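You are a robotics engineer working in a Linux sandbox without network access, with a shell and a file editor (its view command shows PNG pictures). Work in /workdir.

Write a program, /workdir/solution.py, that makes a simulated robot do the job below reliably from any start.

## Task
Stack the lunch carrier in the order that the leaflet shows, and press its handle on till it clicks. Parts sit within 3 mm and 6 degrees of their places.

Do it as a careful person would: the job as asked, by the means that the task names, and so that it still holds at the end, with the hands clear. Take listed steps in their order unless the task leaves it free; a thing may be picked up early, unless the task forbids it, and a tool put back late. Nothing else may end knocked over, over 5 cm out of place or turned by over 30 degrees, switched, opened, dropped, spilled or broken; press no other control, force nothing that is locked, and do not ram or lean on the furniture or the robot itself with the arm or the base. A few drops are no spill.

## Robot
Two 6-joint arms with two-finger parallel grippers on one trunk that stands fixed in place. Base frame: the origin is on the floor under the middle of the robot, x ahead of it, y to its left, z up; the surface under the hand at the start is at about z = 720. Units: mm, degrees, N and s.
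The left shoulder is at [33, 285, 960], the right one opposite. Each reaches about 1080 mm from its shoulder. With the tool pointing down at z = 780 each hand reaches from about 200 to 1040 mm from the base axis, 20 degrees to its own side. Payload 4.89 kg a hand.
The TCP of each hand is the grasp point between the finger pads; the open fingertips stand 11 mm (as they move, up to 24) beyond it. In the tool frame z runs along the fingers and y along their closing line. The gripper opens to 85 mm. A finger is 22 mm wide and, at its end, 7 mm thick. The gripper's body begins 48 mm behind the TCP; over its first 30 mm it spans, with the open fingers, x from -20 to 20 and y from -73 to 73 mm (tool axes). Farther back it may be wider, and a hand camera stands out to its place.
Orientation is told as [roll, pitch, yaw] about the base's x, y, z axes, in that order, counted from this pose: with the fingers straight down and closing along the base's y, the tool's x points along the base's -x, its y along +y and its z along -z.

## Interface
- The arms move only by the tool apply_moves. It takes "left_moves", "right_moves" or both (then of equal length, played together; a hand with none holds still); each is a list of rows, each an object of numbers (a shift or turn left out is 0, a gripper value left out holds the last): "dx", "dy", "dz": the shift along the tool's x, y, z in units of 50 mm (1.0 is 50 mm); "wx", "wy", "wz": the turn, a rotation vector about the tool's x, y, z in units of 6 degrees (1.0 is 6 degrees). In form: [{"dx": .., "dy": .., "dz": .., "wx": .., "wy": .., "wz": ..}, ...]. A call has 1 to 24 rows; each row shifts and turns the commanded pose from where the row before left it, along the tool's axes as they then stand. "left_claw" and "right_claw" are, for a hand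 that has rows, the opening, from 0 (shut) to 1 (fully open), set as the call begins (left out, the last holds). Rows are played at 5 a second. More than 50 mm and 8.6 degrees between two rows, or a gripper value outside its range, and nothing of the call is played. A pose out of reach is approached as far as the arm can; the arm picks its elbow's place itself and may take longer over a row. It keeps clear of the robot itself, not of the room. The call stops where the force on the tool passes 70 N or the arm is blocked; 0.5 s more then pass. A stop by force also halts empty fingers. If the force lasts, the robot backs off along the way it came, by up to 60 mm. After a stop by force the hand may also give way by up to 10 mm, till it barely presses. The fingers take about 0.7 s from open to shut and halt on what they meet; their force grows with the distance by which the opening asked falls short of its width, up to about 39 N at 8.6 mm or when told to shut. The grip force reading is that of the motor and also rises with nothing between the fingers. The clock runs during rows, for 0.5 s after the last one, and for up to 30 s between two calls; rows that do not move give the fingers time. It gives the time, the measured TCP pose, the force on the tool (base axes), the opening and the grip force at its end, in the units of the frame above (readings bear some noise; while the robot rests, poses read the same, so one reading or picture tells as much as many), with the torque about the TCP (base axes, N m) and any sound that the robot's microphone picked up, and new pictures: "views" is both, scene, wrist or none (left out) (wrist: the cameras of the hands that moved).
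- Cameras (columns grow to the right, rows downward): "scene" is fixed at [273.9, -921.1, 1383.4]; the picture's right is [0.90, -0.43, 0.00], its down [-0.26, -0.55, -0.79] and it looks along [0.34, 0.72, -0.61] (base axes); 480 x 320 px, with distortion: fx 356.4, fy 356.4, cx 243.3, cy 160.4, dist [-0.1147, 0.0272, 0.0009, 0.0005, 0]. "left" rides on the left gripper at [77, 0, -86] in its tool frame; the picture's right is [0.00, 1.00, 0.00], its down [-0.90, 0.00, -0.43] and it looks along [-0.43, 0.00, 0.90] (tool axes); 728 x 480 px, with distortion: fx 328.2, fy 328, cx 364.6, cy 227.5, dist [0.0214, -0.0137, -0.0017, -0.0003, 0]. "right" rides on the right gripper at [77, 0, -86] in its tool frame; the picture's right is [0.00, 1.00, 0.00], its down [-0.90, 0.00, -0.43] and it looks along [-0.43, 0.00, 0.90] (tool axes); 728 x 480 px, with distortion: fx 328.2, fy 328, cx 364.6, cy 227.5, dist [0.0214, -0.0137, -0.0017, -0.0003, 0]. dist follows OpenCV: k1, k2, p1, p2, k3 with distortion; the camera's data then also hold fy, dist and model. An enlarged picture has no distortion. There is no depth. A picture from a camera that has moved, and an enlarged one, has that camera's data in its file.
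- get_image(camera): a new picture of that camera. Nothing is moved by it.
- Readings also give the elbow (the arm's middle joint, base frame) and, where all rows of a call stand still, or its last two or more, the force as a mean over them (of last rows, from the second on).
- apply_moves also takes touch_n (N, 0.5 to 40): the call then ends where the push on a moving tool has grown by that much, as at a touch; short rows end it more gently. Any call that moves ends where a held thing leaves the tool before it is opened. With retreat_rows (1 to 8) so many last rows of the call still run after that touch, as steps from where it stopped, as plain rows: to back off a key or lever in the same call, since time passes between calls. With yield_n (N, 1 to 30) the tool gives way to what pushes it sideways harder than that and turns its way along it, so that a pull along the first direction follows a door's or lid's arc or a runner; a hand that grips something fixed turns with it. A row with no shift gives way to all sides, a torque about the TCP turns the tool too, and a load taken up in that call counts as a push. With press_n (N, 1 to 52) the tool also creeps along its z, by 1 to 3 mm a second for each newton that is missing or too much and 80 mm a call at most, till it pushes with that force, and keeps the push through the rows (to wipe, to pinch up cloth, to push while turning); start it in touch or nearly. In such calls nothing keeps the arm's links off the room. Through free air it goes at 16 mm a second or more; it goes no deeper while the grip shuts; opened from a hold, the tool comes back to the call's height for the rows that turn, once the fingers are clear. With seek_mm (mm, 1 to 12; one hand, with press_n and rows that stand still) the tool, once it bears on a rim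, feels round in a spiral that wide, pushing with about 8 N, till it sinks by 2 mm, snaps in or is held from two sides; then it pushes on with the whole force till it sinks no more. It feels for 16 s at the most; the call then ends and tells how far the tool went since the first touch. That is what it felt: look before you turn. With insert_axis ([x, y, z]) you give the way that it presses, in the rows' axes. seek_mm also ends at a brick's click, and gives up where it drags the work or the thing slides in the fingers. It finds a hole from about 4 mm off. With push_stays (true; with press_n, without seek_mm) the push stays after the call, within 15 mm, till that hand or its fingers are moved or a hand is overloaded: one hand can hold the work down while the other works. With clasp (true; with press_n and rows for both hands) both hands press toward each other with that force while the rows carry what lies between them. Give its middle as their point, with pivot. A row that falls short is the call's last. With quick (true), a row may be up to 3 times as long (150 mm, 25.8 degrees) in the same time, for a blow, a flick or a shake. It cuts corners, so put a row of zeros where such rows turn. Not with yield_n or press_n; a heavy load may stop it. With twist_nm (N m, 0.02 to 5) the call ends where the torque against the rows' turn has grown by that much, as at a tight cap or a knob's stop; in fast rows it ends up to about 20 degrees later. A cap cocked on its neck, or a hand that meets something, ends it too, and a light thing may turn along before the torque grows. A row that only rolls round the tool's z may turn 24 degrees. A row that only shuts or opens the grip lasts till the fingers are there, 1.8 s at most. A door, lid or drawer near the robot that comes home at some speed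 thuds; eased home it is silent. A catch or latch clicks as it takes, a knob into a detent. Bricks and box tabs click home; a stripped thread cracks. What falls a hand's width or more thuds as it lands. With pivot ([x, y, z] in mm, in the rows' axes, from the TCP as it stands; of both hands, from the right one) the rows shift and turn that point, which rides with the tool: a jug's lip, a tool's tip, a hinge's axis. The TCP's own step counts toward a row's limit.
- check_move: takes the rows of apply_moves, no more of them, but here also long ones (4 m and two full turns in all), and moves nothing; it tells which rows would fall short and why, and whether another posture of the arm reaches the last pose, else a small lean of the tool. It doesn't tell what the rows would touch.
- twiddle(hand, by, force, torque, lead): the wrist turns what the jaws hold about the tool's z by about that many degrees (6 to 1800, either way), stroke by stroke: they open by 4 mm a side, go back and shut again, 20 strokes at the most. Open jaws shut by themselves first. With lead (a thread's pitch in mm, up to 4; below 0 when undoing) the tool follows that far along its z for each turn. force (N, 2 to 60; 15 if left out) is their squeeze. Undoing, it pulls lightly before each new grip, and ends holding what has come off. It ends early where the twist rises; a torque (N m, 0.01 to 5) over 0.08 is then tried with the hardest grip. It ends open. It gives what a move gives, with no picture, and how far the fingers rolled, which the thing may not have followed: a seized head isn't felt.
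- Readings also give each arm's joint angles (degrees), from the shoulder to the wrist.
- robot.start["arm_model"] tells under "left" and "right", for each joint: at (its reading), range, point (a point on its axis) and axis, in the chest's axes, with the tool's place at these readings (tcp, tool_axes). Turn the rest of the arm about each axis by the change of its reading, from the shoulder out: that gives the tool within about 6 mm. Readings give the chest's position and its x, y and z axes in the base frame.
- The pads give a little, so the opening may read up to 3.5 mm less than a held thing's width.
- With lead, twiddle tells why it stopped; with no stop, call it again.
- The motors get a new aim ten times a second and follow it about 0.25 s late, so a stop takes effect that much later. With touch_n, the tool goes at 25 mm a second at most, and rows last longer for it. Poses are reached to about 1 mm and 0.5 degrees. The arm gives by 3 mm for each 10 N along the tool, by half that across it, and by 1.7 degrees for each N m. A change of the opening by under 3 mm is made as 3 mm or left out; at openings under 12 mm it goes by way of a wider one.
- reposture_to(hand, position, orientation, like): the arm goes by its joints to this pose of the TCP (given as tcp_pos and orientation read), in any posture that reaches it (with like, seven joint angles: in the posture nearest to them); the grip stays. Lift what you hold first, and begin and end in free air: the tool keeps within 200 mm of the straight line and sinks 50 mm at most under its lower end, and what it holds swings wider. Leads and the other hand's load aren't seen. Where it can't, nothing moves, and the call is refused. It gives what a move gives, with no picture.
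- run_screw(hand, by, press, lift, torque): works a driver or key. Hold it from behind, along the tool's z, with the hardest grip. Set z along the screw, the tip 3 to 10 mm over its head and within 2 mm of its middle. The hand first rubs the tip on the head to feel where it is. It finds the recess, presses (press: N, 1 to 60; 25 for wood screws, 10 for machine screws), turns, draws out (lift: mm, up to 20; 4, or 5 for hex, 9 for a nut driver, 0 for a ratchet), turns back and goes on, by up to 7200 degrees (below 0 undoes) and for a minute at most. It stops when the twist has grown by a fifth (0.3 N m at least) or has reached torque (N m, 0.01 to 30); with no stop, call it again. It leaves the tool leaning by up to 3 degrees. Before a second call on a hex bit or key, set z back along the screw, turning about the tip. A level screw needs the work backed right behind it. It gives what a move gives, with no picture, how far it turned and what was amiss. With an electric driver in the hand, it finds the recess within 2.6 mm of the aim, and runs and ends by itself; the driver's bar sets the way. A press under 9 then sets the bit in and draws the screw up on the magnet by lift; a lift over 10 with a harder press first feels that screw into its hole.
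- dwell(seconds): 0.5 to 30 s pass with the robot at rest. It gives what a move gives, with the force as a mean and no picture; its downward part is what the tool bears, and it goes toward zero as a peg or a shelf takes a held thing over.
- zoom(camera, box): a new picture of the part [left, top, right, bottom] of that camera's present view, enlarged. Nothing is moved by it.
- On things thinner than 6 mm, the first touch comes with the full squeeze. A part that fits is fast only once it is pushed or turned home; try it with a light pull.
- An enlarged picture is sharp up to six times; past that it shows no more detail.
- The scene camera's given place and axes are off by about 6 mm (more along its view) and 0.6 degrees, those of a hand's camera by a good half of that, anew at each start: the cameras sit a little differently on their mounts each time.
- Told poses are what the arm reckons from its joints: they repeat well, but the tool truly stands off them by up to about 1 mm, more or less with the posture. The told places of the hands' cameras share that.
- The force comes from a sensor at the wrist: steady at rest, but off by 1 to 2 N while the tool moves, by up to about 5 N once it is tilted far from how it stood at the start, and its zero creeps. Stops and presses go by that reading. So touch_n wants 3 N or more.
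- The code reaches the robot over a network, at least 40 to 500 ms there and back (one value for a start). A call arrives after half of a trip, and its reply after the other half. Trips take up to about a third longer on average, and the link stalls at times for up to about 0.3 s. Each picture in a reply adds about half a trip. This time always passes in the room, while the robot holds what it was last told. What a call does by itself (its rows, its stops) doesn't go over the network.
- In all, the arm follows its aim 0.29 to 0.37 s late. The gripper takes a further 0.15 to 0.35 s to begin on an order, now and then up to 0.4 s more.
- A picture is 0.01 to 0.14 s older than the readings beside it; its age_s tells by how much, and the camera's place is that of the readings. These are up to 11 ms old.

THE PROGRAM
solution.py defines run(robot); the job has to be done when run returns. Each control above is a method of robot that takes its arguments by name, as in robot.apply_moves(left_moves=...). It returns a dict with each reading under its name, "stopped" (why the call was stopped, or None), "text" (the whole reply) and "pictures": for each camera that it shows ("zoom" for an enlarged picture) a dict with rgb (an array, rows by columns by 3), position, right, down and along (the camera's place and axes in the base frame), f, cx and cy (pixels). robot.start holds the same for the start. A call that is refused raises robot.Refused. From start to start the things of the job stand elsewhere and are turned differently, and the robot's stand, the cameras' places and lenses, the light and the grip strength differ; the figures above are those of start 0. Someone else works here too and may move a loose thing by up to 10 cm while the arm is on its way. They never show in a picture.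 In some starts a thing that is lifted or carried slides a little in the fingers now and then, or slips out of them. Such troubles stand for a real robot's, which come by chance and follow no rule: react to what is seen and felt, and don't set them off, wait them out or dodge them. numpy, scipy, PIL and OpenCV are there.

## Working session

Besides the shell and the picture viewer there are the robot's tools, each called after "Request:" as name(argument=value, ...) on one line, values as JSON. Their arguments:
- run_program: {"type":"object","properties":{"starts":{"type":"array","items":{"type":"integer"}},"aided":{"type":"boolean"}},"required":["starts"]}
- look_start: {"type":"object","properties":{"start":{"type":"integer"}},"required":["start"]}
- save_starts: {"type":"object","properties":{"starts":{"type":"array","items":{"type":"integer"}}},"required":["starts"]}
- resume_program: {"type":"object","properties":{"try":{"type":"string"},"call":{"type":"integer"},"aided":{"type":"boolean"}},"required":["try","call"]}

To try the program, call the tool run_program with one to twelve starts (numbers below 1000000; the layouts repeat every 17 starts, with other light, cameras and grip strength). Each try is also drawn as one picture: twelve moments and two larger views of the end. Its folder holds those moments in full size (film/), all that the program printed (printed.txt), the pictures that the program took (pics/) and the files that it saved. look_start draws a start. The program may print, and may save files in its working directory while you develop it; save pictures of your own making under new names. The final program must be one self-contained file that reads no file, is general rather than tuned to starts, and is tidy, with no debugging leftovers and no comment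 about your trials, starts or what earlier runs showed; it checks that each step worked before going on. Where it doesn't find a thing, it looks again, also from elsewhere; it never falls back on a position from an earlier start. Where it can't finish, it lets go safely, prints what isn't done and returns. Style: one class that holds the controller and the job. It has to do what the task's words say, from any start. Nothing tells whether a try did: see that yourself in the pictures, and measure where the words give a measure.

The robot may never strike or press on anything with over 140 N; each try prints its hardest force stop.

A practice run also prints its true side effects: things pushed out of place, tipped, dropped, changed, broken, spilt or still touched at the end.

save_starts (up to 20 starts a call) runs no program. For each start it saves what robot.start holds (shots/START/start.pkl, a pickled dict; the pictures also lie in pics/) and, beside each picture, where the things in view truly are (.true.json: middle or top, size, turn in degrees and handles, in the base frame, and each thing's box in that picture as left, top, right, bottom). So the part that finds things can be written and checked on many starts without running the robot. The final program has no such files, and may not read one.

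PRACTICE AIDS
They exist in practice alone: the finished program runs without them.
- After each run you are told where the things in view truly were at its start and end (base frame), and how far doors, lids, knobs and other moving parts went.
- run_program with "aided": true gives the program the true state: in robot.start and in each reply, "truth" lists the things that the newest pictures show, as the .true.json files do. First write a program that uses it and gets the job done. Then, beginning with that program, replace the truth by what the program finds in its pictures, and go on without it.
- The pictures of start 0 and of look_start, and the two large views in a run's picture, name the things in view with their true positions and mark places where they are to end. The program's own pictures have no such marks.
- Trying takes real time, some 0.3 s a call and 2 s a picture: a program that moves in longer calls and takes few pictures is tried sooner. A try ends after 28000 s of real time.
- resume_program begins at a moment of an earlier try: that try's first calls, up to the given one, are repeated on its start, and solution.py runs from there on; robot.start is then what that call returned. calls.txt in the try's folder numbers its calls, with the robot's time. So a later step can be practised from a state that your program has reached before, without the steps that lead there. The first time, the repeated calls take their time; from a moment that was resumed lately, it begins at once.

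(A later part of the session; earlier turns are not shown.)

```bash
cd /workdir; cat src/g_job.py
```

```text
# ---------------------------------------------------------------- the job

HANDS = ("left", "right")
OTHER = {"left": "right", "right": "left"}
SIDE = {"left": 1, "right": -1}
THINGS = ("red", "yellow", "blue", "lid", "leaflet", "frame", "handle")
WORK_AREA = (np.array([300.0, -820.0]), np.array([1200.0, 480.0]))
SURVEYS = ([(500, 240, 0), (680, 370, 0), (800, 200, 0)], [(560, 420, 0), (640, 100, 50), (760, 330, -50)],
           [(450, 330, 90), (700, 150, -90), (560, 60, 0)])
# Yaw, pitch, the target's place in the picture, and added distance.
CALIBRATION_VIEWS = ((0, 0, (0, -0.1), 0), (75, 5, (-0.4, -0.2), 0), (20, -22, (0, -0.1), 90),
                     (-25, 14, (0.4, -0.15), 60), (-90, -5, (0, -0.25), 0), (-55, -18, (0.35, -0.2), 0),
                     (60, -18, (-0.35, -0.3), 0), (-15, -30, (0.3, -0.05), 0), (10, -5, (-0.3, -0.4), 0),
                     (-35, -30, (0.3, -0.3), 0))
SAFE_HEIGHT = 1030.0
APPROACH = 70.0
CARRY = 50.0
HOVER = STRAP_TOP + 18


class LunchCarrierJob:
    """Finds the parts, reads the leaflet, stacks the carrier and presses its handle on."""

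    def __init__(self, robot):
        self.robot = robot
        self.now = robot.start
        self.arms = {hand: self.arm_model(hand) for hand in HANDS}
        self.mount = {hand: np.eye(4) for hand in HANDS}
        self.aim = {hand: self.tool(hand) for hand in HANDS}
        self.lens = {hand: make_view(robot.start["pictures"][hand]) for hand in HANDS}
        self.camera = {hand: inverse(self.tool(hand)) @ self.lens[hand].told for hand in HANDS}
        self.load = {hand: None for hand in HANDS}
        self.shapes = dict(SHAPES)
        self.things = {}
        self.order = list(HUES)
        self.stacked = {}
        self.overviews = []
        self.failed_grips = []
        self.setbacks = 0
        self.fitter, self.helper = "right", "left"
        self.table_area = None
        self.heard = ""
        self.clicked = False

    def arm_model(self, hand):
        model = self.now["arm_model"][hand]
        at, limits, points, axes = (np.array(model[key], float)[JOINTS] for key in ("at", "range", "point", "axis"))
        chest = pose(self.now["chest position"], np.array(self.now["chest axes"]).T)
        tool = pose(model["tcp"], Rotation.from_matrix(np.array(model["tool_axes"]).T).as_matrix())
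        return Record(at=at, low=limits[:, 0], high=limits[:, 1], points=points, axes=unit(axes), chest=chest,
                      tool=tool, shoulder=carry(chest, points[0]))

    # ------------------------------------------------------------ readings and plain moves

    def tool(self, hand):
        rotation = Rotation.from_euler("xyz", self.now[f"{hand}_orientation"], degrees=True).as_matrix()
        return pose(self.now[f"{hand}_tcp_pos"], rotation @ FINGERS_DOWN)

    def opening(self, hand):
        return self.now[f"{hand}_gripper_width"]

    def angles(self, hand):
        return np.array(self.now[f"{hand}_joint angles"], float)[JOINTS]

    def play(self, hand, path, **options):
        """Moves the tool through the poses; returns why it stopped short, or None."""
        for first in range(0, len(path), 24):
            rows = []
            for p in path[first:first + 24]:
                step = inverse(self.aim[hand]) @ p
                values = np.r_[step[:3, 3] / 50, turn_vector(step[:3, :3]) / 6]
                rows.append(dict(zip(("dx", "dy", "dz", "wx", "wy", "wz"), values.tolist())))
                self.aim[hand] = p
            try:
                self.now = self.robot.apply_moves(**{f"{hand}_moves": rows}, **options)
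            except self.robot.Refused as refusal:
                self.aim[hand] = self.tool(hand)
                raise RuntimeError(f"a move of the {hand} hand was refused: {refusal}") from None
            self.heard += f" {self.now.get('heard') or ''}"
            self.follow_aim(hand)
            self.check_hold(hand)
            if self.now["stopped"]:
                return self.now["stopped"]
        return None

    def follow_aim(self, hand):
        """Keeps the aim in step with the arm, whose joints settle a little off it at random."""
        error = difference(self.tool(hand), self.aim[hand])
        restarted = self.now["stopped"] or np.linalg.norm(error * [1, 1, 1, 2, 2, 2]) > 2.5
        self.aim[hand] = nudged(self.aim[hand], error * (1.0 if restarted else 0.25))

    def check_hold(self, hand):
        load = self.load[hand]
        if load and ("left the tool" in (self.now["stopped"] or "") or self.opening(hand) < load.grip.width[0]):
            self.load[hand] = None
            self.things[load.name] = standing(*(self.tool(hand) @ load.offset)[:2, 3])
            raise RuntimeError(f"the {load.name} slipped out of the {hand} hand")

    def line(self, hand, goal, step=25.0, **options):
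        return self.play(hand, path_between(self.aim[hand], goal, step), **options)

    def settle(self, hand, goal):
        """Makes a small correction of the pose."""
        if self.play(hand, path_between(self.aim[hand], goal, 10, 3) + [goal]):
            raise RuntimeError(f"the {hand} hand met something while lining up")

    def set_fingers(self, hand, opening):
        self.play(hand, [self.aim[hand]] * 3, **{f"{hand}_claw": min(1.0, opening / 85)})

    def rise(self, hand, distance):
        """Goes straight up by the distance, or as far as the arm reaches."""
        model, tool, angles = self.arms[hand], self.tool(hand), self.angles(hand)
        while distance > 10 and arm_angles(model, shifted(tool, distance * Z), angles, on_the_way=True) is None:
            distance -= 10
        self.line(hand, shifted(self.aim[hand], distance * Z), 15)

    # ------------------------------------------------------------ planning

    def reach(self, hand, goal):
        return arm_angles(self.arms[hand], goal, self.arms[hand].at)

    def span(self, hand, places):
        """How far places lie from a hand's shoulder, seen from above."""
        return np.linalg.norm(places[..., :2] - self.arms[hand].shoulder[:2], axis=-1)

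    def solids(self, but=()):
        """The solids of all known things that are not in a hand."""
        but = set(but) | {load.name for load in self.load.values() if load}
        return [solid for name, p in self.things.items() if name not in but
                for solid in placed(self.shapes[name].solids, p)]

    def obstacles(self, but=()):
        """The solids to keep clear of, with the space between the frame's straps counted as taken."""
        solids = self.solids(but)
        if "frame" in self.things and "frame" not in but:
            solids += placed([cylinder(STRAP_TOP / 2 * Z, TIN_WALL, STRAP_TOP / 2)], self.things["frame"])
        return solids

    def crowding(self, places):
        """By how much the table under each of the places lacks the room for a part."""
        return np.clip(140 - distances(places * [1, 1, 0] + (TABLE + 10) * Z, self.obstacles()), 0, 120)

    def hand_solids(self, hand):
        return placed(gripper_solids(self.opening(hand)), self.tool(hand))

    def load_solids(self, hand):
        load = self.load[hand]
        return placed(SHAPES[load.name].solids, self.tool(hand) @ load.offset) if load else []

    def clearance(self, hand, tool, angles, solids, opening=None, load=None):
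        """The least distance from the solids to the hand, its arm and its load."""
        spheres = hand_spheres(self.opening(hand) if opening is None else opening)
        joints = arm_links(self.arms[hand], angles)[1]
        arm = np.vstack([np.linspace(joints[2], joints[3], 5), joints[4]])
        points, radii = np.vstack([carry(tool, spheres[:, :3]), arm]), np.r_[spheres[:, 3], [62] * len(arm)]
        if load:
            body = carry(tool @ load.offset, body_points(load.name))
            points, radii = np.vstack([points, body]), np.r_[radii, [3] * len(body)]
        return (distances(points, solids) - radii).min()

    def pose_cost(self, hand, tool, but=(), opening=None, load=None, least=4.0):
        """How awkward a tool pose is; infinite if it is out of reach or too near to something."""
        angles = self.reach(hand, tool)
        if angles is None:
            return np.inf
        clearance = self.clearance(hand, tool, angles, self.obstacles(but), opening, load)
        if clearance < least:
            return np.inf
        return 3 * max(0, 30 - clearance) + 1.5 * max(0, 55 - angles[2]) + 0.15 * abs(angles[5]) \
            + max(0, abs(angles[5]) - 140) + 0.3 * abs(angles[4] - 90)

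    def raised(self, hand, tool, height):
        """The pose above a tool pose at that height, drawn in towards the shoulder if the reach needs it."""
        above = shifted(tool, max(0, height - tool[2, 3]) * Z)
        inward = unit((self.arms[hand].shoulder - tool[:3, 3]) * [1, 1, 0])
        for distance in range(0, 200, 20):
            if self.reach(hand, shifted(above, distance * inward)) is not None:
                return shifted(above, distance * inward)
        return above

    def path_cost(self, hand, path, solids, limit):
        """What speaks against a path: its length, narrow places, and carrying high or over other things."""
        angles, load, cost = self.angles(hand), self.load[hand], len(path)
        if load:
            places = np.array([(tool @ load.offset)[:3, 3] for tool in path])
            cost += (np.maximum(places[:, 2] - TABLE - 60, 0) / 40).sum() + self.crowding(places).sum() / 30
        for tool in path:
            angles = arm_angles(self.arms[hand], tool, angles, on_the_way=True)
            if angles is None or cost > limit:
                return np.inf
            clearance = self.clearance(hand, tool, angles, solids, load=load)
            if clearance < 2:
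                return np.inf
            cost += (max(0, 55 - clearance) / 22) ** 2
        return cost

    def routes(self, hand, start, goal):
        """Lists of corners from start to goal; the hand turns on the way from the second to the third."""
        yield [start, start, goal]
        for height in (880, 950, 1030, 1090):
            if height > min(start[2, 3], goal[2, 3]):
                yield [start, self.raised(hand, start, height), self.raised(hand, goal, height), goal]
        if self.load[hand] and start[2, 3] < goal[2, 3] + 30:
            way = (goal[:3, 3] - start[:3, 3]) * [1, 1, 0]
            for part, aside in product((1, 0.7, 0.35), (0, 70, -70, 140, -140)):
                low = pose(start[:3, 3] + part * way + aside * np.cross(Z, unit(way)), goal[:3, :3])
                yield [start, start, low, self.raised(hand, low, goal[2, 3]), goal]

    def travel(self, hand, goal, opening=None):
        """Takes the hand to a pose in free air by the safest of several routes."""
        start, other = self.aim[hand], OTHER[hand]
        solids = self.obstacles() + self.hand_solids(other) + self.load_solids(other)
        solids += placed([box([20, 0, -190], [85, 50, 115])], self.tool(other))
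        unexplored = "frame" not in self.things or "leaflet" not in self.things
        solids.append(box([750, -150, TABLE], [900, 900, min(265, start[2, 3] - TABLE - 30) if unexplored else 12]))
        best, least = None, np.inf
        for long_way in (False, True):
            for corners in self.routes(hand, start, goal) if best is None else ():
                legs = [(a, b, long_way and i == 1) for i, (a, b) in enumerate(zip(corners, corners[1:]))
                        if i == 1 or not np.allclose(a, b)]
                path = [p for a, b, way in legs for p in path_between(a, b, 20, 7, way)]
                cost = self.path_cost(hand, path, solids, least)
                if cost < least:
                    best, least = legs, cost
        if best is None:
            raise RuntimeError(f"the {hand} hand has no free way to {np.round(goal[:3, 3])}")
        step = 22 if self.load[hand] else 40
        path = [p for a, b, way in best for p in path_between(a, b, step, step / 5, way) + [b]] + [goal] * 2
        claw = {} if opening is None else {f"{hand}_claw": min(1.0, opening / 85)}
        stopped = self.play(hand, path, **claw)
        if stopped or np.linalg.norm(difference(goal, self.tool(hand))[:3]) > 25:
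            raise RuntimeError(f"the {hand} hand did not get through: {stopped or 'it fell short'}")

    def park(self, hand):
        goal = pose([430, 520 * SIDE[hand], 1060], FINGERS_DOWN)
        if np.linalg.norm(difference(goal, self.tool(hand))) > 20:
            self.travel(hand, goal)

    def make_way(self, hand):
        """Parks the other hand so that this one is free to work."""
        self.park(OTHER[hand])

    # ------------------------------------------------------------ looking

    def view(self, hand, picture):
        view = make_view(picture, self.mount[hand], self.hand_solids("left") + self.hand_solids("right"))
        view.hand, view.tool = hand, view.told @ inverse(self.camera[hand])
        view.of_load = Record(**vars(view))
        view.solids = view.solids + self.load_solids(hand)
        return view

    def imagined_view(self, hand, tool):
        """The hand's camera as it would stand at a tool pose."""
        camera = tool @ self.camera[hand] @ self.mount[hand]
        return Record(**{**vars(self.lens[hand]), "camera": camera, "eye": camera[:3, 3]})

    def look(self, hand, points=None):
        """A picture from a hand's camera, enlarged about the points if any are given."""
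        if points is not None:
            whole = self.imagined_view(hand, self.tool(hand))
            pixels = project(whole, points)
            low, high = np.maximum(pixels.min(0) - 18, 0), np.minimum(pixels.max(0) + 18, whole.size)
            if (high - low > 40).all() and (high - low < 0.85 * whole.size).all():
                reply = self.robot.zoom(camera=hand, box=[int(v) for v in np.r_[low, high]])
                return self.view(hand, reply["pictures"]["zoom"])
        return self.view(hand, self.robot.get_image(camera=hand)["pictures"][hand])

    def look_at(self, hand, name):
        return self.look(hand, carry(self.things[name], self.shapes[name].outline[:, :3]))

    def aimed(self, hand, target, distance, yaw=0.0, pitch=0.0, off_axis=(0, 0)):
        """The tool pose from which the camera sees the target; the yaw counts from the arm's own direction."""
        toward = np.asarray(target) - self.arms[hand].shoulder
        rotation = turn((np.degrees(np.arctan2(toward[1], toward[0])) + yaw) * Z) @ turn(pitch * Y) @ FINGERS_DOWN
        in_tool = carry(self.camera[hand], distance * unit(np.array([*off_axis, 1.0])))
        return pose(target - rotation @ in_tool, rotation)

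    def go_to_see(self, hand, target, distance, skip=0):
        """Moves to the handiest place that looks down on the target, or to one of the next best."""
        options = []
        for yaw, pitch, extra in product((0, 45, -45, 90, -90), (8, -5, -20), (0, 60)):
            tool = self.aimed(hand, target, distance + extra, yaw, pitch, (0, -0.12))
            eye = self.imagined_view(hand, tool).eye
            blocked = hidden(eye, target + ring(25, 40, 24)[:, :3], self.solids(["lid", "handle", *HUES])).mean()
            cost = self.pose_cost(hand, tool, least=30) + 0.3 * extra + 0.5 * abs(pitch - 8) + 60 * blocked
            options.append((cost, yaw, tool))
        options = sorted((o for o in options if np.isfinite(o[0])), key=lambda o: o[0])
        if not options:
            raise RuntimeError(f"the {hand} hand cannot get a view of {np.round(target)}")
        yaws = list(dict.fromkeys(yaw for _, yaw, _ in options))
        self.travel(hand, next(tool for _, yaw, tool in options if yaw == yaws[skip % len(yaws)]))

    def survey(self, stations):
        """Pictures of the table from high above, at (x, sideways, yaw) for each hand."""
        views = []
        for hand in HANDS:
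            self.make_way(hand)
            for x, y, yaw in stations:
                goal = pose([x, -170 + y * SIDE[hand], 1095], turn(yaw * Z) @ turn(8 * Y) @ FINGERS_DOWN)
                if self.attempt(self.travel, hand, self.raised(hand, goal, 0), 0):
                    views.append(self.look(hand))
        return views

    def identify(self, names, views, area=WORK_AREA, freedom=ON_TABLE, level=TABLE):
        """Searches the pictures for the named things and notes where they are; returns those found."""
        found, fits = [], {}
        for name in names:
            shape = self.shapes[name]
            if id(shape) not in fits:
                unsure = [other for other in names if other not in found]
                fits[id(shape)] = search(views, shape, *area, self.solids(unsure), freedom, level)
            result = next((r for r in fits[id(shape)] if is_thing(name, r)), None)
            if result:
                self.things[name] = result.pose
                found.append(name)
        return found

    def calibrate(self, hand, name):
        """Finds how the camera really sits on the hand by looking at one tin from several sides."""
        self.make_way(hand)
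        sightings, guess = [], self.things[name]
        for yaw, pitch, off_axis, extra in CALIBRATION_VIEWS:
            tools = (self.aimed(hand, carry(guess, TIN_HEIGHT * Z), distance + extra, yaw, pitch, off_axis)
                     for distance in range(250, 520, 10))
            tools = (t for t in tools if t[2, 3] > SAFE_HEIGHT and np.isfinite(self.pose_cost(hand, t, least=60)))
            tool = next(tools, None) if len(sightings) < 5 else None
            if tool is None or not self.attempt(self.travel, hand, tool, 85):
                continue
            view = self.look_at(hand, name)
            starts = [shifted(guess, view.camera[:3, :3] @ step) for step in product((0, -12, 12), repeat=3)]
            result = rated_fit(view, TIN, starts, (15, 15, 15, 3, 3, 5), 9.0, self.solids([name]))
            if result.good and result.support > 0.6:
                sightings.append(result)
        if len(sightings) < 3:
            return False
        mount, disagreement = solve_mount(sightings)
        if disagreement > 2.5:
            return False
        self.mount[hand] = mount
        return True

    def get_bearings(self):
        """Calibrates both cameras and finds all the things."""
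        self.overviews = views = []
        uncalibrated = list(HANDS)
        for stations in SURVEYS:
            views += self.survey(stations)
            wanted = [name for name in THINGS if uncalibrated or name not in self.things]
            if uncalibrated:
                self.identify(list(HUES), views, freedom=(20, 20, 8, 0.5, 0.5, 10))
            for hand in uncalibrated[::-1]:
                tins = sorted((name for name in HUES if name in self.things),
                              key=lambda name: abs(self.span(hand, self.things[name][:2, 3]) - 620))
                if any(self.calibrate(hand, name) for name in tins[:2]):
                    uncalibrated.remove(hand)
            for view in views:
                view.camera = view.told @ self.mount[view.hand]
                view.eye, view.field = view.camera[:3, 3], None
            if not uncalibrated and self.identify(wanted, views) == wanted:
                break
        else:
            missing = [name for name in THINGS if name not in self.things]
            raise RuntimeError(f"not found: {', '.join(missing)}" if missing else "the cameras are not calibrated")
        places = np.array([p[:2, 3] for name, p in self.things.items() if name != "leaflet"])
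        self.table_area = places.min(0), places.max(0)
        self.fitter, self.helper = sorted(HANDS, key=lambda hand: self.span(hand, self.things["frame"][:2, 3]))

    def read_leaflet(self):
        """Takes the order of the tins from the leaflet."""
        hand = self.fitter
        self.make_way(hand)
        for yaw, distance in ((0, 430), (25, 430), (-25, 430), (0, 520), (45, 480), (-45, 480)):
            target = carry(self.things["leaflet"] @ LEAFLET_FACE, [20, 110, 0])
            tool = self.aimed(hand, target, distance, yaw, -20, (0, -0.2))
            if not np.isfinite(self.pose_cost(hand, tool, least=40)):
                continue
            self.travel(hand, tool, opening=0)
            view, place = self.look(hand), self.things["leaflet"][:2, 3]
            if self.identify(["leaflet"], [view], (place - 130, place + 130)):
                order = leaflet_order(view, self.things["leaflet"])
                if order:
                    self.order = order
                    return
        raise RuntimeError("the leaflet could not be read")
```

```bash
cd /workdir; cat src/h_work.py
```

```text
    # ------------------------------------------------------------ keeping track of things

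    def refit(self, view, name, share=0.7):
        """The fit of a thing close to where it was last seen."""
        return rated_fit(view, self.shapes[name], [resting(self.things[name])], ON_TABLE, 5.0, self.solids([name]),
                         share, doubt=True)

    def confirm(self, view, name, close_up=False):
        """Whether the picture shows a thing close to where it was last seen; if so, notes its exact place.

        A close-up shows only a part of the thing, so a weak fit will do if it agrees with the last sighting.
        """
        result = self.refit(view, name, 0.3 if close_up else 0.7)
        if result.good:
            self.things[name] = result.pose
        agrees = np.linalg.norm(difference(result.pose, self.things[name])) < 3
        return result.good or close_up and agrees and result.merit > 0.4

    def search_near(self, view, name):
        """Searches around a thing's last place: on the table, propped on something, or on the carrier."""
        place = self.things[name][:2, 3]
        ways = [(ON_TABLE, 0)]
        if name != "frame":
            ways += [(PROPPED_UP, 12), (PROPPED_UP, self.seat_height("lid") + NESTING)]
        return any(self.identify([name], [view], (place - 170, place + 170), freedom, TABLE + height)
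                   for freedom, height in ways)

    def take_stock(self, view, but):
        """Looks for the other loose things that the picture should show, in case one has been moved."""
        for name in [name for name in self.things if name not in (but, "leaflet")]:
            shape, place = self.shapes[name], self.things[name]
            in_sight = visible_outline(view, shape, place, self.solids([name]))
            if len(in_sight.points) > 0.9 * len(shape.outline) and not self.refit(view, name).good:
                self.identify([name], [view], (place[:2, 3] - 130, place[:2, 3] + 130))

    def find(self, name):
        """Looks for a thing where it was last seen, then from other sides, then all over the table."""
        place = carry(self.things[name], 25 * Z)
        hand = self.fitter if self.span(self.fitter, place) < max(800, self.span(self.helper, place)) else self.helper
        self.make_way(hand)
        for attempt in range(4):
            self.go_to_see(hand, place, 440 if attempt else 380, attempt + self.setbacks)
            view = self.look(hand)
            if self.confirm(view, name) or self.search_near(view, name):
                self.take_stock(view, name)
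                return
        if not any(self.identify([name], self.survey(stations)) for stations in SURVEYS):
            raise RuntimeError(f"the {name} is not to be seen")

    def measure_load(self, view, holder):
        """Finds how the part really lies in the holder's fingers; returns whether it could be made out."""
        load = self.load[holder]
        tool = view.tool if holder == view.hand else self.tool(holder)
        pinch, play = tool @ pose(11 * Z), (6, 0.7, 6, 3, 6, 0.5) if load.name == "handle" else (8, 2, 6, 3, 6, 8)
        starts = [pinch @ pose([along, 0, out], turn([roll, swing, 0])) @ pose(-11 * Z) @ load.offset
                  for along, swing, roll, out in product((0, -6, 6), (0, -8, 8), (0, -6, 6), (0, 7))]
        best = rated_fit(view.of_load, SHAPES[load.name], starts, play, 6.0, doubt=True, prior=starts[0], about=pinch)
        if best.good:
            load.offset = inverse(tool) @ best.pose
        return best.good

    # ------------------------------------------------------------ taking and setting down

    def feel_towards(self, hand, goal, step, force):
        """Goes straight to the goal unless something is felt on the way; returns whether it was."""
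        return any(self.line(hand, stage, step, touch_n=force) for stage in path_between(self.aim[hand], goal, 48, 90))

    def grasp(self, hand, name, grip):
        """Closes the fingers and checks that they hold the part."""
        self.set_fingers(hand, 0)
        if not grip.width[0] < self.opening(hand) < grip.width[1]:
            self.set_fingers(hand, grip.opening)
            raise RuntimeError(f"the {hand} hand missed the {name}")
        self.load[hand] = Record(name=name, grip=grip, offset=inverse(self.tool(hand)) @ self.things[name])

    def release(self, hand):
        load, self.load[hand] = self.load[hand], None
        self.things[load.name] = self.tool(hand) @ load.offset
        self.set_fingers(hand, load.grip.opening)

    def over_frame(self, p, within):
        return "frame" in self.things and np.linalg.norm(p[:2, 3] - self.things["frame"][:2, 3]) < within

    def on_carrier(self, name):
        place = self.things[name]
        return self.over_frame(place, 60 if place[2, 3] > TABLE + 40 else 25)

    def lift(self, name, least):
        """How far a part has to be lifted to be free, which is further on the carrier."""
        return max(least, TABLE + HOVER + 10 - self.things[name][2, 3]) if self.on_carrier(name) else least

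    def best_grip(self, hand, name, anyhow=False):
        """The handiest grip on a part where it is, or None; unless anyhow, it must serve for the next step too."""
        place, best, least = self.things[name], None, np.inf
        lying = lean(place) > 45
        but = [name, "frame"] if self.on_carrier(name) else [name]
        for grip in grips_for(name, lying, anyhow):
            cost = grip.cost
            if any(np.linalg.norm(difference(place @ grip.tool, tool)) < 12 for tool in self.failed_grips):
                cost += 300
            for height in (0, self.lift(name, APPROACH)):
                if cost < least:
                    cost += self.pose_cost(hand, shifted(place @ grip.tool, height * Z), but, grip.opening)
            if cost < least and not (anyhow or lying):
                cost += self.best_turn(hand, name, inverse(grip.tool), place @ grip.tool)[0]
            if cost < least:
                best, least = grip, cost
        return best

    def approach(self, hand, name, grip, heights):
        """Goes down to a grip in stages, seeing at each that the part is still there; returns the grip's pose."""
        self.make_way(hand)
        self.travel(hand, shifted(self.things[name] @ grip.tool, self.lift(name, APPROACH) * Z), grip.opening)
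        for height in (*heights, None):
            if not self.confirm(self.look_at(hand, name), name, close_up=True):
                self.failed_grips.append(self.things[name] @ grip.tool)
                raise RuntimeError(f"the {name} is no longer where it was")
            goal = resting(self.things[name]) @ grip.tool
            if height is not None and self.feel_towards(hand, shifted(goal, height * Z), 4, 4) \
                    and self.tool(hand)[2, 3] > goal[2, 3] + 8:
                self.failed_grips.append(goal)
                raise RuntimeError(f"the {hand} hand met something on its way to the {name}")
        return goal

    def take(self, hand, name, grip):
        self.approach(hand, name, grip, (25, 0))
        self.grasp(hand, name, grip)
        place, carrier = self.things[name], self.things["frame"]
        room = distances(carry(place, body_points(name)) + 30 * Z, placed(self.shapes["frame"].solids, carrier)).min()
        if room < 20 and not self.on_carrier(name):
            # The tins' ears overhang the table, so the part is drawn out from under them first.
            self.line(hand, shifted(self.aim[hand], 4 * Z + 40 * unit((place - carrier)[:3, 3] * [1, 1, 0])), 5)
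        self.rise(hand, self.lift(name, CARRY))

    def free_spots(self, hand):
        """Bare places on the table that both this hand and the fitter reach, the best first."""
        spots = spots_in(*self.table_area, TABLE, 25)
        room = distances(spots + 10 * Z, self.obstacles())
        cost = np.linalg.norm(spots - self.tool(hand)[:3, 3], axis=1) / 4 + 2 * np.maximum(0, 180 - room) \
            + np.maximum(0, self.span(self.fitter, spots) - 680) + np.maximum(0, self.span(hand, spots) - 780)
        for i in np.flatnonzero(room > 100):
            patch = spots_in(spots[i] - 70, spots[i] + 70, TABLE, 3)
            clutter = [np.abs(agreement(view, patch, X)).mean() for view in self.overviews
                       if in_picture(view, patch).all() and not hidden(view.eye, patch[::37], view.solids).any()]
            cost[i] += 600 * min(clutter, default=0.2)
        return [spots[i] for i in np.argsort(cost) if room[i] > 100]

    def set_down(self, hand):
        """Puts the held part on a free place where the fitter can get at it."""
        load, tried = self.load[hand], []
        self.make_way(hand)
        for spot in self.free_spots(hand):
            if len(tried) == 3 or any(np.linalg.norm(spot - other) < 100 for other in tried):
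                continue
            tools = [standing(*spot[:2], yaw) @ load.grip.rest @ inverse(load.offset) for yaw in range(0, 360, 20)]
            costs = [self.pose_cost(hand, shifted(tool, APPROACH * Z), load=load, least=15)
                     + np.linalg.norm(difference(tool, self.tool(hand))[3:]) / 4 for tool in tools]
            goal = tools[int(np.argmin(costs))]
            if not np.isfinite(min(costs) + self.pose_cost(hand, goal, load=load, least=15)):
                continue
            tried.append(spot)
            self.travel(hand, shifted(goal, CARRY * Z))
            self.measure_load(self.look(hand), hand)
            yaw = heading(self.tool(hand) @ load.offset @ inverse(load.grip.rest))
            goal = standing(*spot[:2], yaw) @ load.grip.rest @ inverse(load.offset)
            self.settle(hand, shifted(goal, CARRY * Z))
            touched = self.feel_towards(hand, shifted(goal, 8 * Z), 5, 6) \
                or self.feel_towards(hand, shifted(goal, -12 * Z), 1.5, 3.5)
            if touched and self.tool(hand)[2, 3] < goal[2, 3] + 12:
                self.release(hand)
                self.rise(hand, APPROACH)
                return
            self.rise(hand, APPROACH)
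        raise RuntimeError(f"there is no place to set the {load.name} down")

    def hand_over(self, giver):
        """Turns the handle upright by passing it from one hand to the other."""
        taker, load, back = OTHER[giver], self.load[giver], pose(-APPROACH * Z)
        options = []
        for x, y, yaw, grip in product((430, 510, 590), (-90, 0, 90), (0, 25, -25), grips_for("handle")):
            place = standing(x, y, yaw + 90 - 90 * SIDE[giver], TABLE + 70) @ pose(rotation=turn(45 * X))
            given, taken = place @ inverse(load.offset), place @ grip.tool
            cost = self.pose_cost(giver, given, load=load, least=25) + self.pose_cost(giver, given @ back, least=25)
            if np.isfinite(cost):
                cost += sum(self.pose_cost(taker, tool, (), grip.opening, least=25) for tool in (taken, taken @ back))
                cost += np.linalg.norm(given[:3, 3] - self.tool(giver)[:3, 3]) / 20
                options.append((cost + self.crowding(place[None, :3, 3])[0], given, grip))
        cost, given, grip = min(options, key=lambda option: option[0], default=(np.inf, None, None))
        if not np.isfinite(cost):
            raise RuntimeError("there is no room to pass the handle over")
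        self.travel(giver, given)
        self.measure_load(self.look(giver), giver)
        self.travel(taker, self.tool(giver) @ load.offset @ grip.tool @ back, grip.opening)
        if not self.measure_load(self.look(taker), giver):
            raise RuntimeError(f"the handle cannot be made out in the {giver} hand")
        self.things["handle"] = self.tool(giver) @ load.offset
        goal = self.things["handle"] @ grip.tool
        self.settle(taker, goal @ back)
        if self.feel_towards(taker, goal, 4, 4):
            raise RuntimeError(f"the {taker} hand met something on its way to the handle")
        self.grasp(taker, "handle", grip)
        self.release(giver)
        self.line(giver, self.aim[giver] @ back, 12)
        self.park(giver)

    def fetch(self, name):
        """Gets a part into a hand that can fit it, and returns that hand."""
        for _ in range(4):
            self.find(name)
            lying = lean(self.things[name]) > 45
            hands = (self.helper, self.fitter) if lying else (self.fitter, self.helper)
            for anyhow, hand in product((False, True), hands):
                grip = self.best_grip(hand, name, anyhow)
                if grip:
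                    break
            else:
                raise RuntimeError(f"the {name} is out of reach")
            self.take(hand, name, grip)
            if lying and not anyhow:
                self.hand_over(hand)
                hand = OTHER[hand]
            if not anyhow and np.isfinite(self.best_turn(hand, name, self.load[hand].offset)[0]):
                return hand
            self.set_down(hand)
        raise RuntimeError(f"no grip on the {name} serves to fit it")

    def clear_hands(self):
        """Draws the hands back from whatever they are near, and sets down what they hold."""
        for hand in sorted(HANDS, key=lambda h: self.load[h] is not None):
            if self.tool(hand)[2, 3] < TABLE + 200:
                self.line(hand, self.aim[hand] @ pose(-50 * Z), 10)
            if self.over_frame(self.tool(hand), 140) and self.tool(hand)[2, 3] < TABLE + HOVER + 60:
                self.rise(hand, TABLE + HOVER + 75 - self.tool(hand)[2, 3])
        for hand in HANDS:
            if self.load[hand]:
                self.set_down(hand)

    # ------------------------------------------------------------ building the carrier

    def seat_height(self, name):
        """How high above the frame's underside a part belongs."""
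        if name == "handle":
            return STRAP_TOP - SOCKET_DEPTH
        return BASE_TOP + sum(part in HUES for part in self.stacked) * (TIN_HEIGHT - NESTING)

    def on_axis(self, height, yaw):
        """A pose between the frame's straps."""
        return resting(self.things["frame"]) @ standing(0, 0, yaw, height)

    def best_turn(self, hand, name, offset, start=None):
        """The cost of the handiest of the equivalent turns in which a part can be fitted, and that turn."""
        wrist = (self.angles(hand) if start is None else self.reach(hand, start))[5]

        def cost(yaw):
            tools = [self.on_axis(height, yaw) @ inverse(offset) for height in (HOVER, self.seat_height(name))]
            awkward = sum(self.pose_cost(hand, tool, ["frame", name], 20) for tool in tools)
            return awkward + 0.2 * abs(self.reach(hand, tools[0])[5] - wrist) if np.isfinite(awkward) else awkward

        return min((cost(yaw), yaw) for yaw in range(0, 360, 30 if name == "lid" else 180))

    def sight_carrier(self, hand):
        """Looks at the carrier past the held part, and for it if it has been moved."""
        load, shape = self.load[hand], self.shapes["frame"]
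        for attempt in range(4):
            hover = self.on_axis(HOVER + 10, self.best_turn(hand, load.name, load.offset)[1]) @ inverse(load.offset)
            options = []
            for x, y in product((-50, 0, 50), (-160, -110, 110, 160)):
                tool = hover @ pose([x, y, -25 * attempt])
                view = self.imagined_view(hand, tool)
                view.solids = placed(gripper_solids(self.opening(hand)), tool) \
                    + placed(SHAPES[load.name].solids, tool @ load.offset)
                seen = len(visible_outline(view, shape, self.things["frame"]).points) / len(shape.outline)
                cost = self.pose_cost(hand, tool, load=load, least=12) - 150 * seen + 0.1 * np.hypot(x, y)
                options.append((cost + 0.03 * np.linalg.norm(difference(tool, self.tool(hand))[:3]), tool))
            cost, tool = sorted(options, key=lambda option: option[0])[attempt]
            if not np.isfinite(cost):
                break
            self.travel(hand, tool)
            if self.confirm(self.look_at(hand, "frame"), "frame"):
                return
            self.search_near(self.look(hand), "frame")
        raise RuntimeError("the carrier is not to be seen")

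    def measure_carrier(self, view):
        """Finds the carrier's exact place under the held part; returns the fit."""
        carrier, frame, others = self.shapes["frame"], resting(self.things["frame"]), self.solids(["frame"])
        starts = [shifted(frame, step) for step in (0 * X, 3 * X, -3 * X, 3 * Y, -3 * Y)]
        result = rated_fit(view, carrier, starts, (3, 3, 0.7, 0.02, 0.02, 0.7), 6.0, others, 0.15, prior=frame)
        if result.merit > 0.3:
            # The parts have some play on the straps, so the straps have the last word.
            others += placed(carrier.solids[len(FRAME.solids):], result.pose)
            self.things["frame"] = fit(view, FRAME, result.pose, (1.5, 0.02, 0.02, 0.02, 0.02, 0.02), 3.5, others,
                                       about=result.pose).pose
        return result

    def line_up(self, hand, yaw, height, shift=0.0):
        """Holds the part exactly between the straps, going by a picture of both; returns the carrier's fit."""
        load, view = self.load[hand], self.look(hand)
        if not self.measure_load(view, hand):
            raise RuntimeError(f"the {load.name} cannot be made out in the {hand} hand")
        view.solids = view.of_load.solids + self.load_solids(hand)
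        carrier = self.measure_carrier(view)
        self.settle(hand, self.on_axis(height, yaw) @ pose(shift * X) @ inverse(load.offset))
        return carrier

    def hover(self, hand):
        """Brings the held part over the carrier, wherever that is by now; returns the part's turn on it."""
        load = self.load[hand]
        for least_merit in (0.56, 0.3, 0.3):
            yaw = self.best_turn(hand, load.name, load.offset)[1]
            self.travel(hand, self.on_axis(HOVER, yaw) @ inverse(load.offset))
            if self.line_up(hand, yaw, HOVER).merit > least_merit:
                return yaw
            self.sight_carrier(hand)
        raise RuntimeError(f"the carrier cannot be made out under the {load.name}")

    def free_side(self, hand):
        """The way along the tool's y in which a step aside suits the arm better."""
        return min((1, -1), key=lambda side: self.pose_cost(hand, self.aim[hand] @ pose(55 * side * Y)))

    def load_height(self, hand):
        return (self.tool(hand) @ self.load[hand].offset)[2, 3] - self.things["frame"][2, 3]

    def lower_to(self, hand, height, step, force):
        """Lowers the held part to a height on the carrier; returns whether it met something before."""
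        drop = self.load_height(hand) - height
        return drop > 1 and self.feel_towards(hand, shifted(self.aim[hand], -drop * Z), step, force)

    def put_on(self, hand):
        """Threads the held part onto the straps, seats it and lets go."""
        load = self.load[hand]
        seat = self.seat_height(load.name)
        entry = {"handle": STRAP_TOP, "lid": seat + 12}.get(load.name, STRAP_TOP - EAR_BOTTOM)
        ready = HOVER if load.name == "handle" else entry + 7
        yaw = self.hover(hand)
        if self.lower_to(hand, ready, 5, 4):
            raise RuntimeError(f"the {load.name} met something above the carrier")
        for shift in (0, 0, 1.3, -1.3, 2.5, -2.5):
            if load.name == "handle":
                # Right over the straps the handle hides them from the camera.
                self.settle(hand, self.aim[hand] @ pose(55 * self.free_side(hand) * Y))
            if self.line_up(hand, yaw, ready, shift).ends < (0.3 if load.name == "handle" else 0.15):
                raise RuntimeError(f"the straps cannot be made out under the {load.name}")
            stages = ((entry + 7, 4, 4), (max(entry - 12, seat + 7), 1.5, 3.5), (seat + 7, 5, 7), (seat - 7, 1.2, 4))
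            any(self.lower_to(hand, *stage) for stage in stages)
            if self.load_height(hand) < seat + (5.5 if load.name == "handle" else 2.5):
                self.release(hand)
                self.rise(hand, TABLE + HOVER + 75 - self.tool(hand)[2, 3])
                return
            self.line(hand, shifted(self.aim[hand], max(0, ready - self.load_height(hand)) * Z), 8)
        raise RuntimeError(f"the {load.name} does not go on")

    def is_seated(self, name):
        """Whether a look at the carrier shows the part in its place."""
        hand, seat_height = self.fitter, self.seat_height(name)
        self.make_way(hand)
        for attempt in range(2):
            self.go_to_see(hand, carry(self.things["frame"], (seat_height + 40) * Z), 260, attempt)
            view, seat = self.look(hand), self.on_axis(seat_height, 0)
            result = rated_fit(view, SHAPES[name], [seat], (5, 5, 8, 2, 2, 4), 6.0, self.solids([name]), doubt=True)
            if not result.good:
                continue
            self.things[name] = result.pose
            if sits_in(name, result.pose, seat):
                return True
            carrier = self.refit(view, "frame", share=0.15)
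            if carrier.good and sits_in(name, result.pose, shifted(resting(carrier.pose), seat_height * Z)):
                self.things["frame"] = carrier.pose
                return True
        return False

    def press_home(self):
        """Presses on the handle with shut fingers until it clicks, then tries it with a light pull."""
        hand = self.fitter
        self.things["handle"] = self.on_axis(self.seat_height("handle"), 0)
        grip = self.best_grip(hand, "handle")
        if grip is None:
            raise RuntimeError("the handle is out of reach")
        goal = self.approach(hand, "handle", grip, (35,))
        self.set_fingers(hand, 0)
        if not self.feel_towards(hand, shifted(goal, 14 * Z), 1.5, 4):
            raise RuntimeError("the fingers did not meet the handle")
        self.heard = ""
        for force in (15, 30, 48):
            self.play(hand, [self.aim[hand]] * 8, press_n=force)
            if "snap" in self.heard or "click" in self.heard:
                self.clicked = True
                break
        self.rise(hand, 16)
        self.settle(hand, shifted(goal, 35 * Z))
        self.set_fingers(hand, grip.opening)
        if not self.confirm(self.look(hand), "handle", close_up=True):
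            raise RuntimeError("the handle has moved under the press")
        goal = self.things["handle"] @ grip.tool
        if self.feel_towards(hand, goal, 4, 4):
            raise RuntimeError("the fingers met something beside the handle")
        self.grasp(hand, "handle", grip)
        holds = self.feel_towards(hand, shifted(goal, 7 * Z), 1.0, 4.5)
        self.settle(hand, goal)
        self.release(hand)
        self.rise(hand, APPROACH)
        if not holds:
            raise RuntimeError("the handle has not clicked home")

    def install(self, name):
        """Gets one part into its place, going on from whatever state it finds."""
        self.clear_hands()
        if not (self.clicked or self.over_frame(self.things[name], 100) and self.is_seated(name)):
            self.find("frame")
            self.put_on(self.fetch(name))
            if not self.is_seated(name):
                raise RuntimeError(f"the {name} does not sit in its place")
        if name == "handle":
            self.press_home()
        self.stacked[name] = pose(self.seat_height(name) * Z)
        self.shapes["frame"] = carrier_shape(self.stacked)
        self.setbacks = 0
        del self.things[name]

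    # ------------------------------------------------------------ the whole job

    def attempt(self, step, *arguments, tries=1):
        """Runs a step, anew after any trouble, and returns whether it worked; a slip costs a third of a try."""
        while tries > 0:
            try:
                step(*arguments)
                return True
            except (RuntimeError, ValueError, self.robot.Refused) as trouble:
                print(f"Trouble: {trouble}.")
                slipped = "slipped" in str(trouble)
                tries -= 1 / 3 if slipped else 1
                self.setbacks += not slipped
        return False

    def let_go(self, hand):
        """Lowers a part that is still held until it bears on something, and leaves it there."""
        if self.load[hand]:
            self.feel_towards(hand, shifted(self.aim[hand], (TABLE - self.aim[hand][2, 3]) * Z), 3, 4)
            self.release(hand)
            self.rise(hand, APPROACH)

    def run(self):
        ready = self.attempt(self.get_bearings, tries=3) and self.attempt(self.read_leaflet, tries=3)
        if ready and all(self.attempt(self.install, name, tries=8) for name in self.order + ["lid", "handle"]):
            print(f"Done: {', '.join(self.stacked)} are stacked, and the handle holds.")
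        else:
            left_over = [name for name in (*self.order, "lid", "handle") if name not in self.stacked]
            print(f"Not done. Still to fit: {', '.join(left_over)}.")
        self.attempt(self.clear_hands)
        for step, hand in product((self.let_go, self.park), HANDS):
            self.attempt(step, hand)


def run(robot):
    LunchCarrierJob(robot).run()
```

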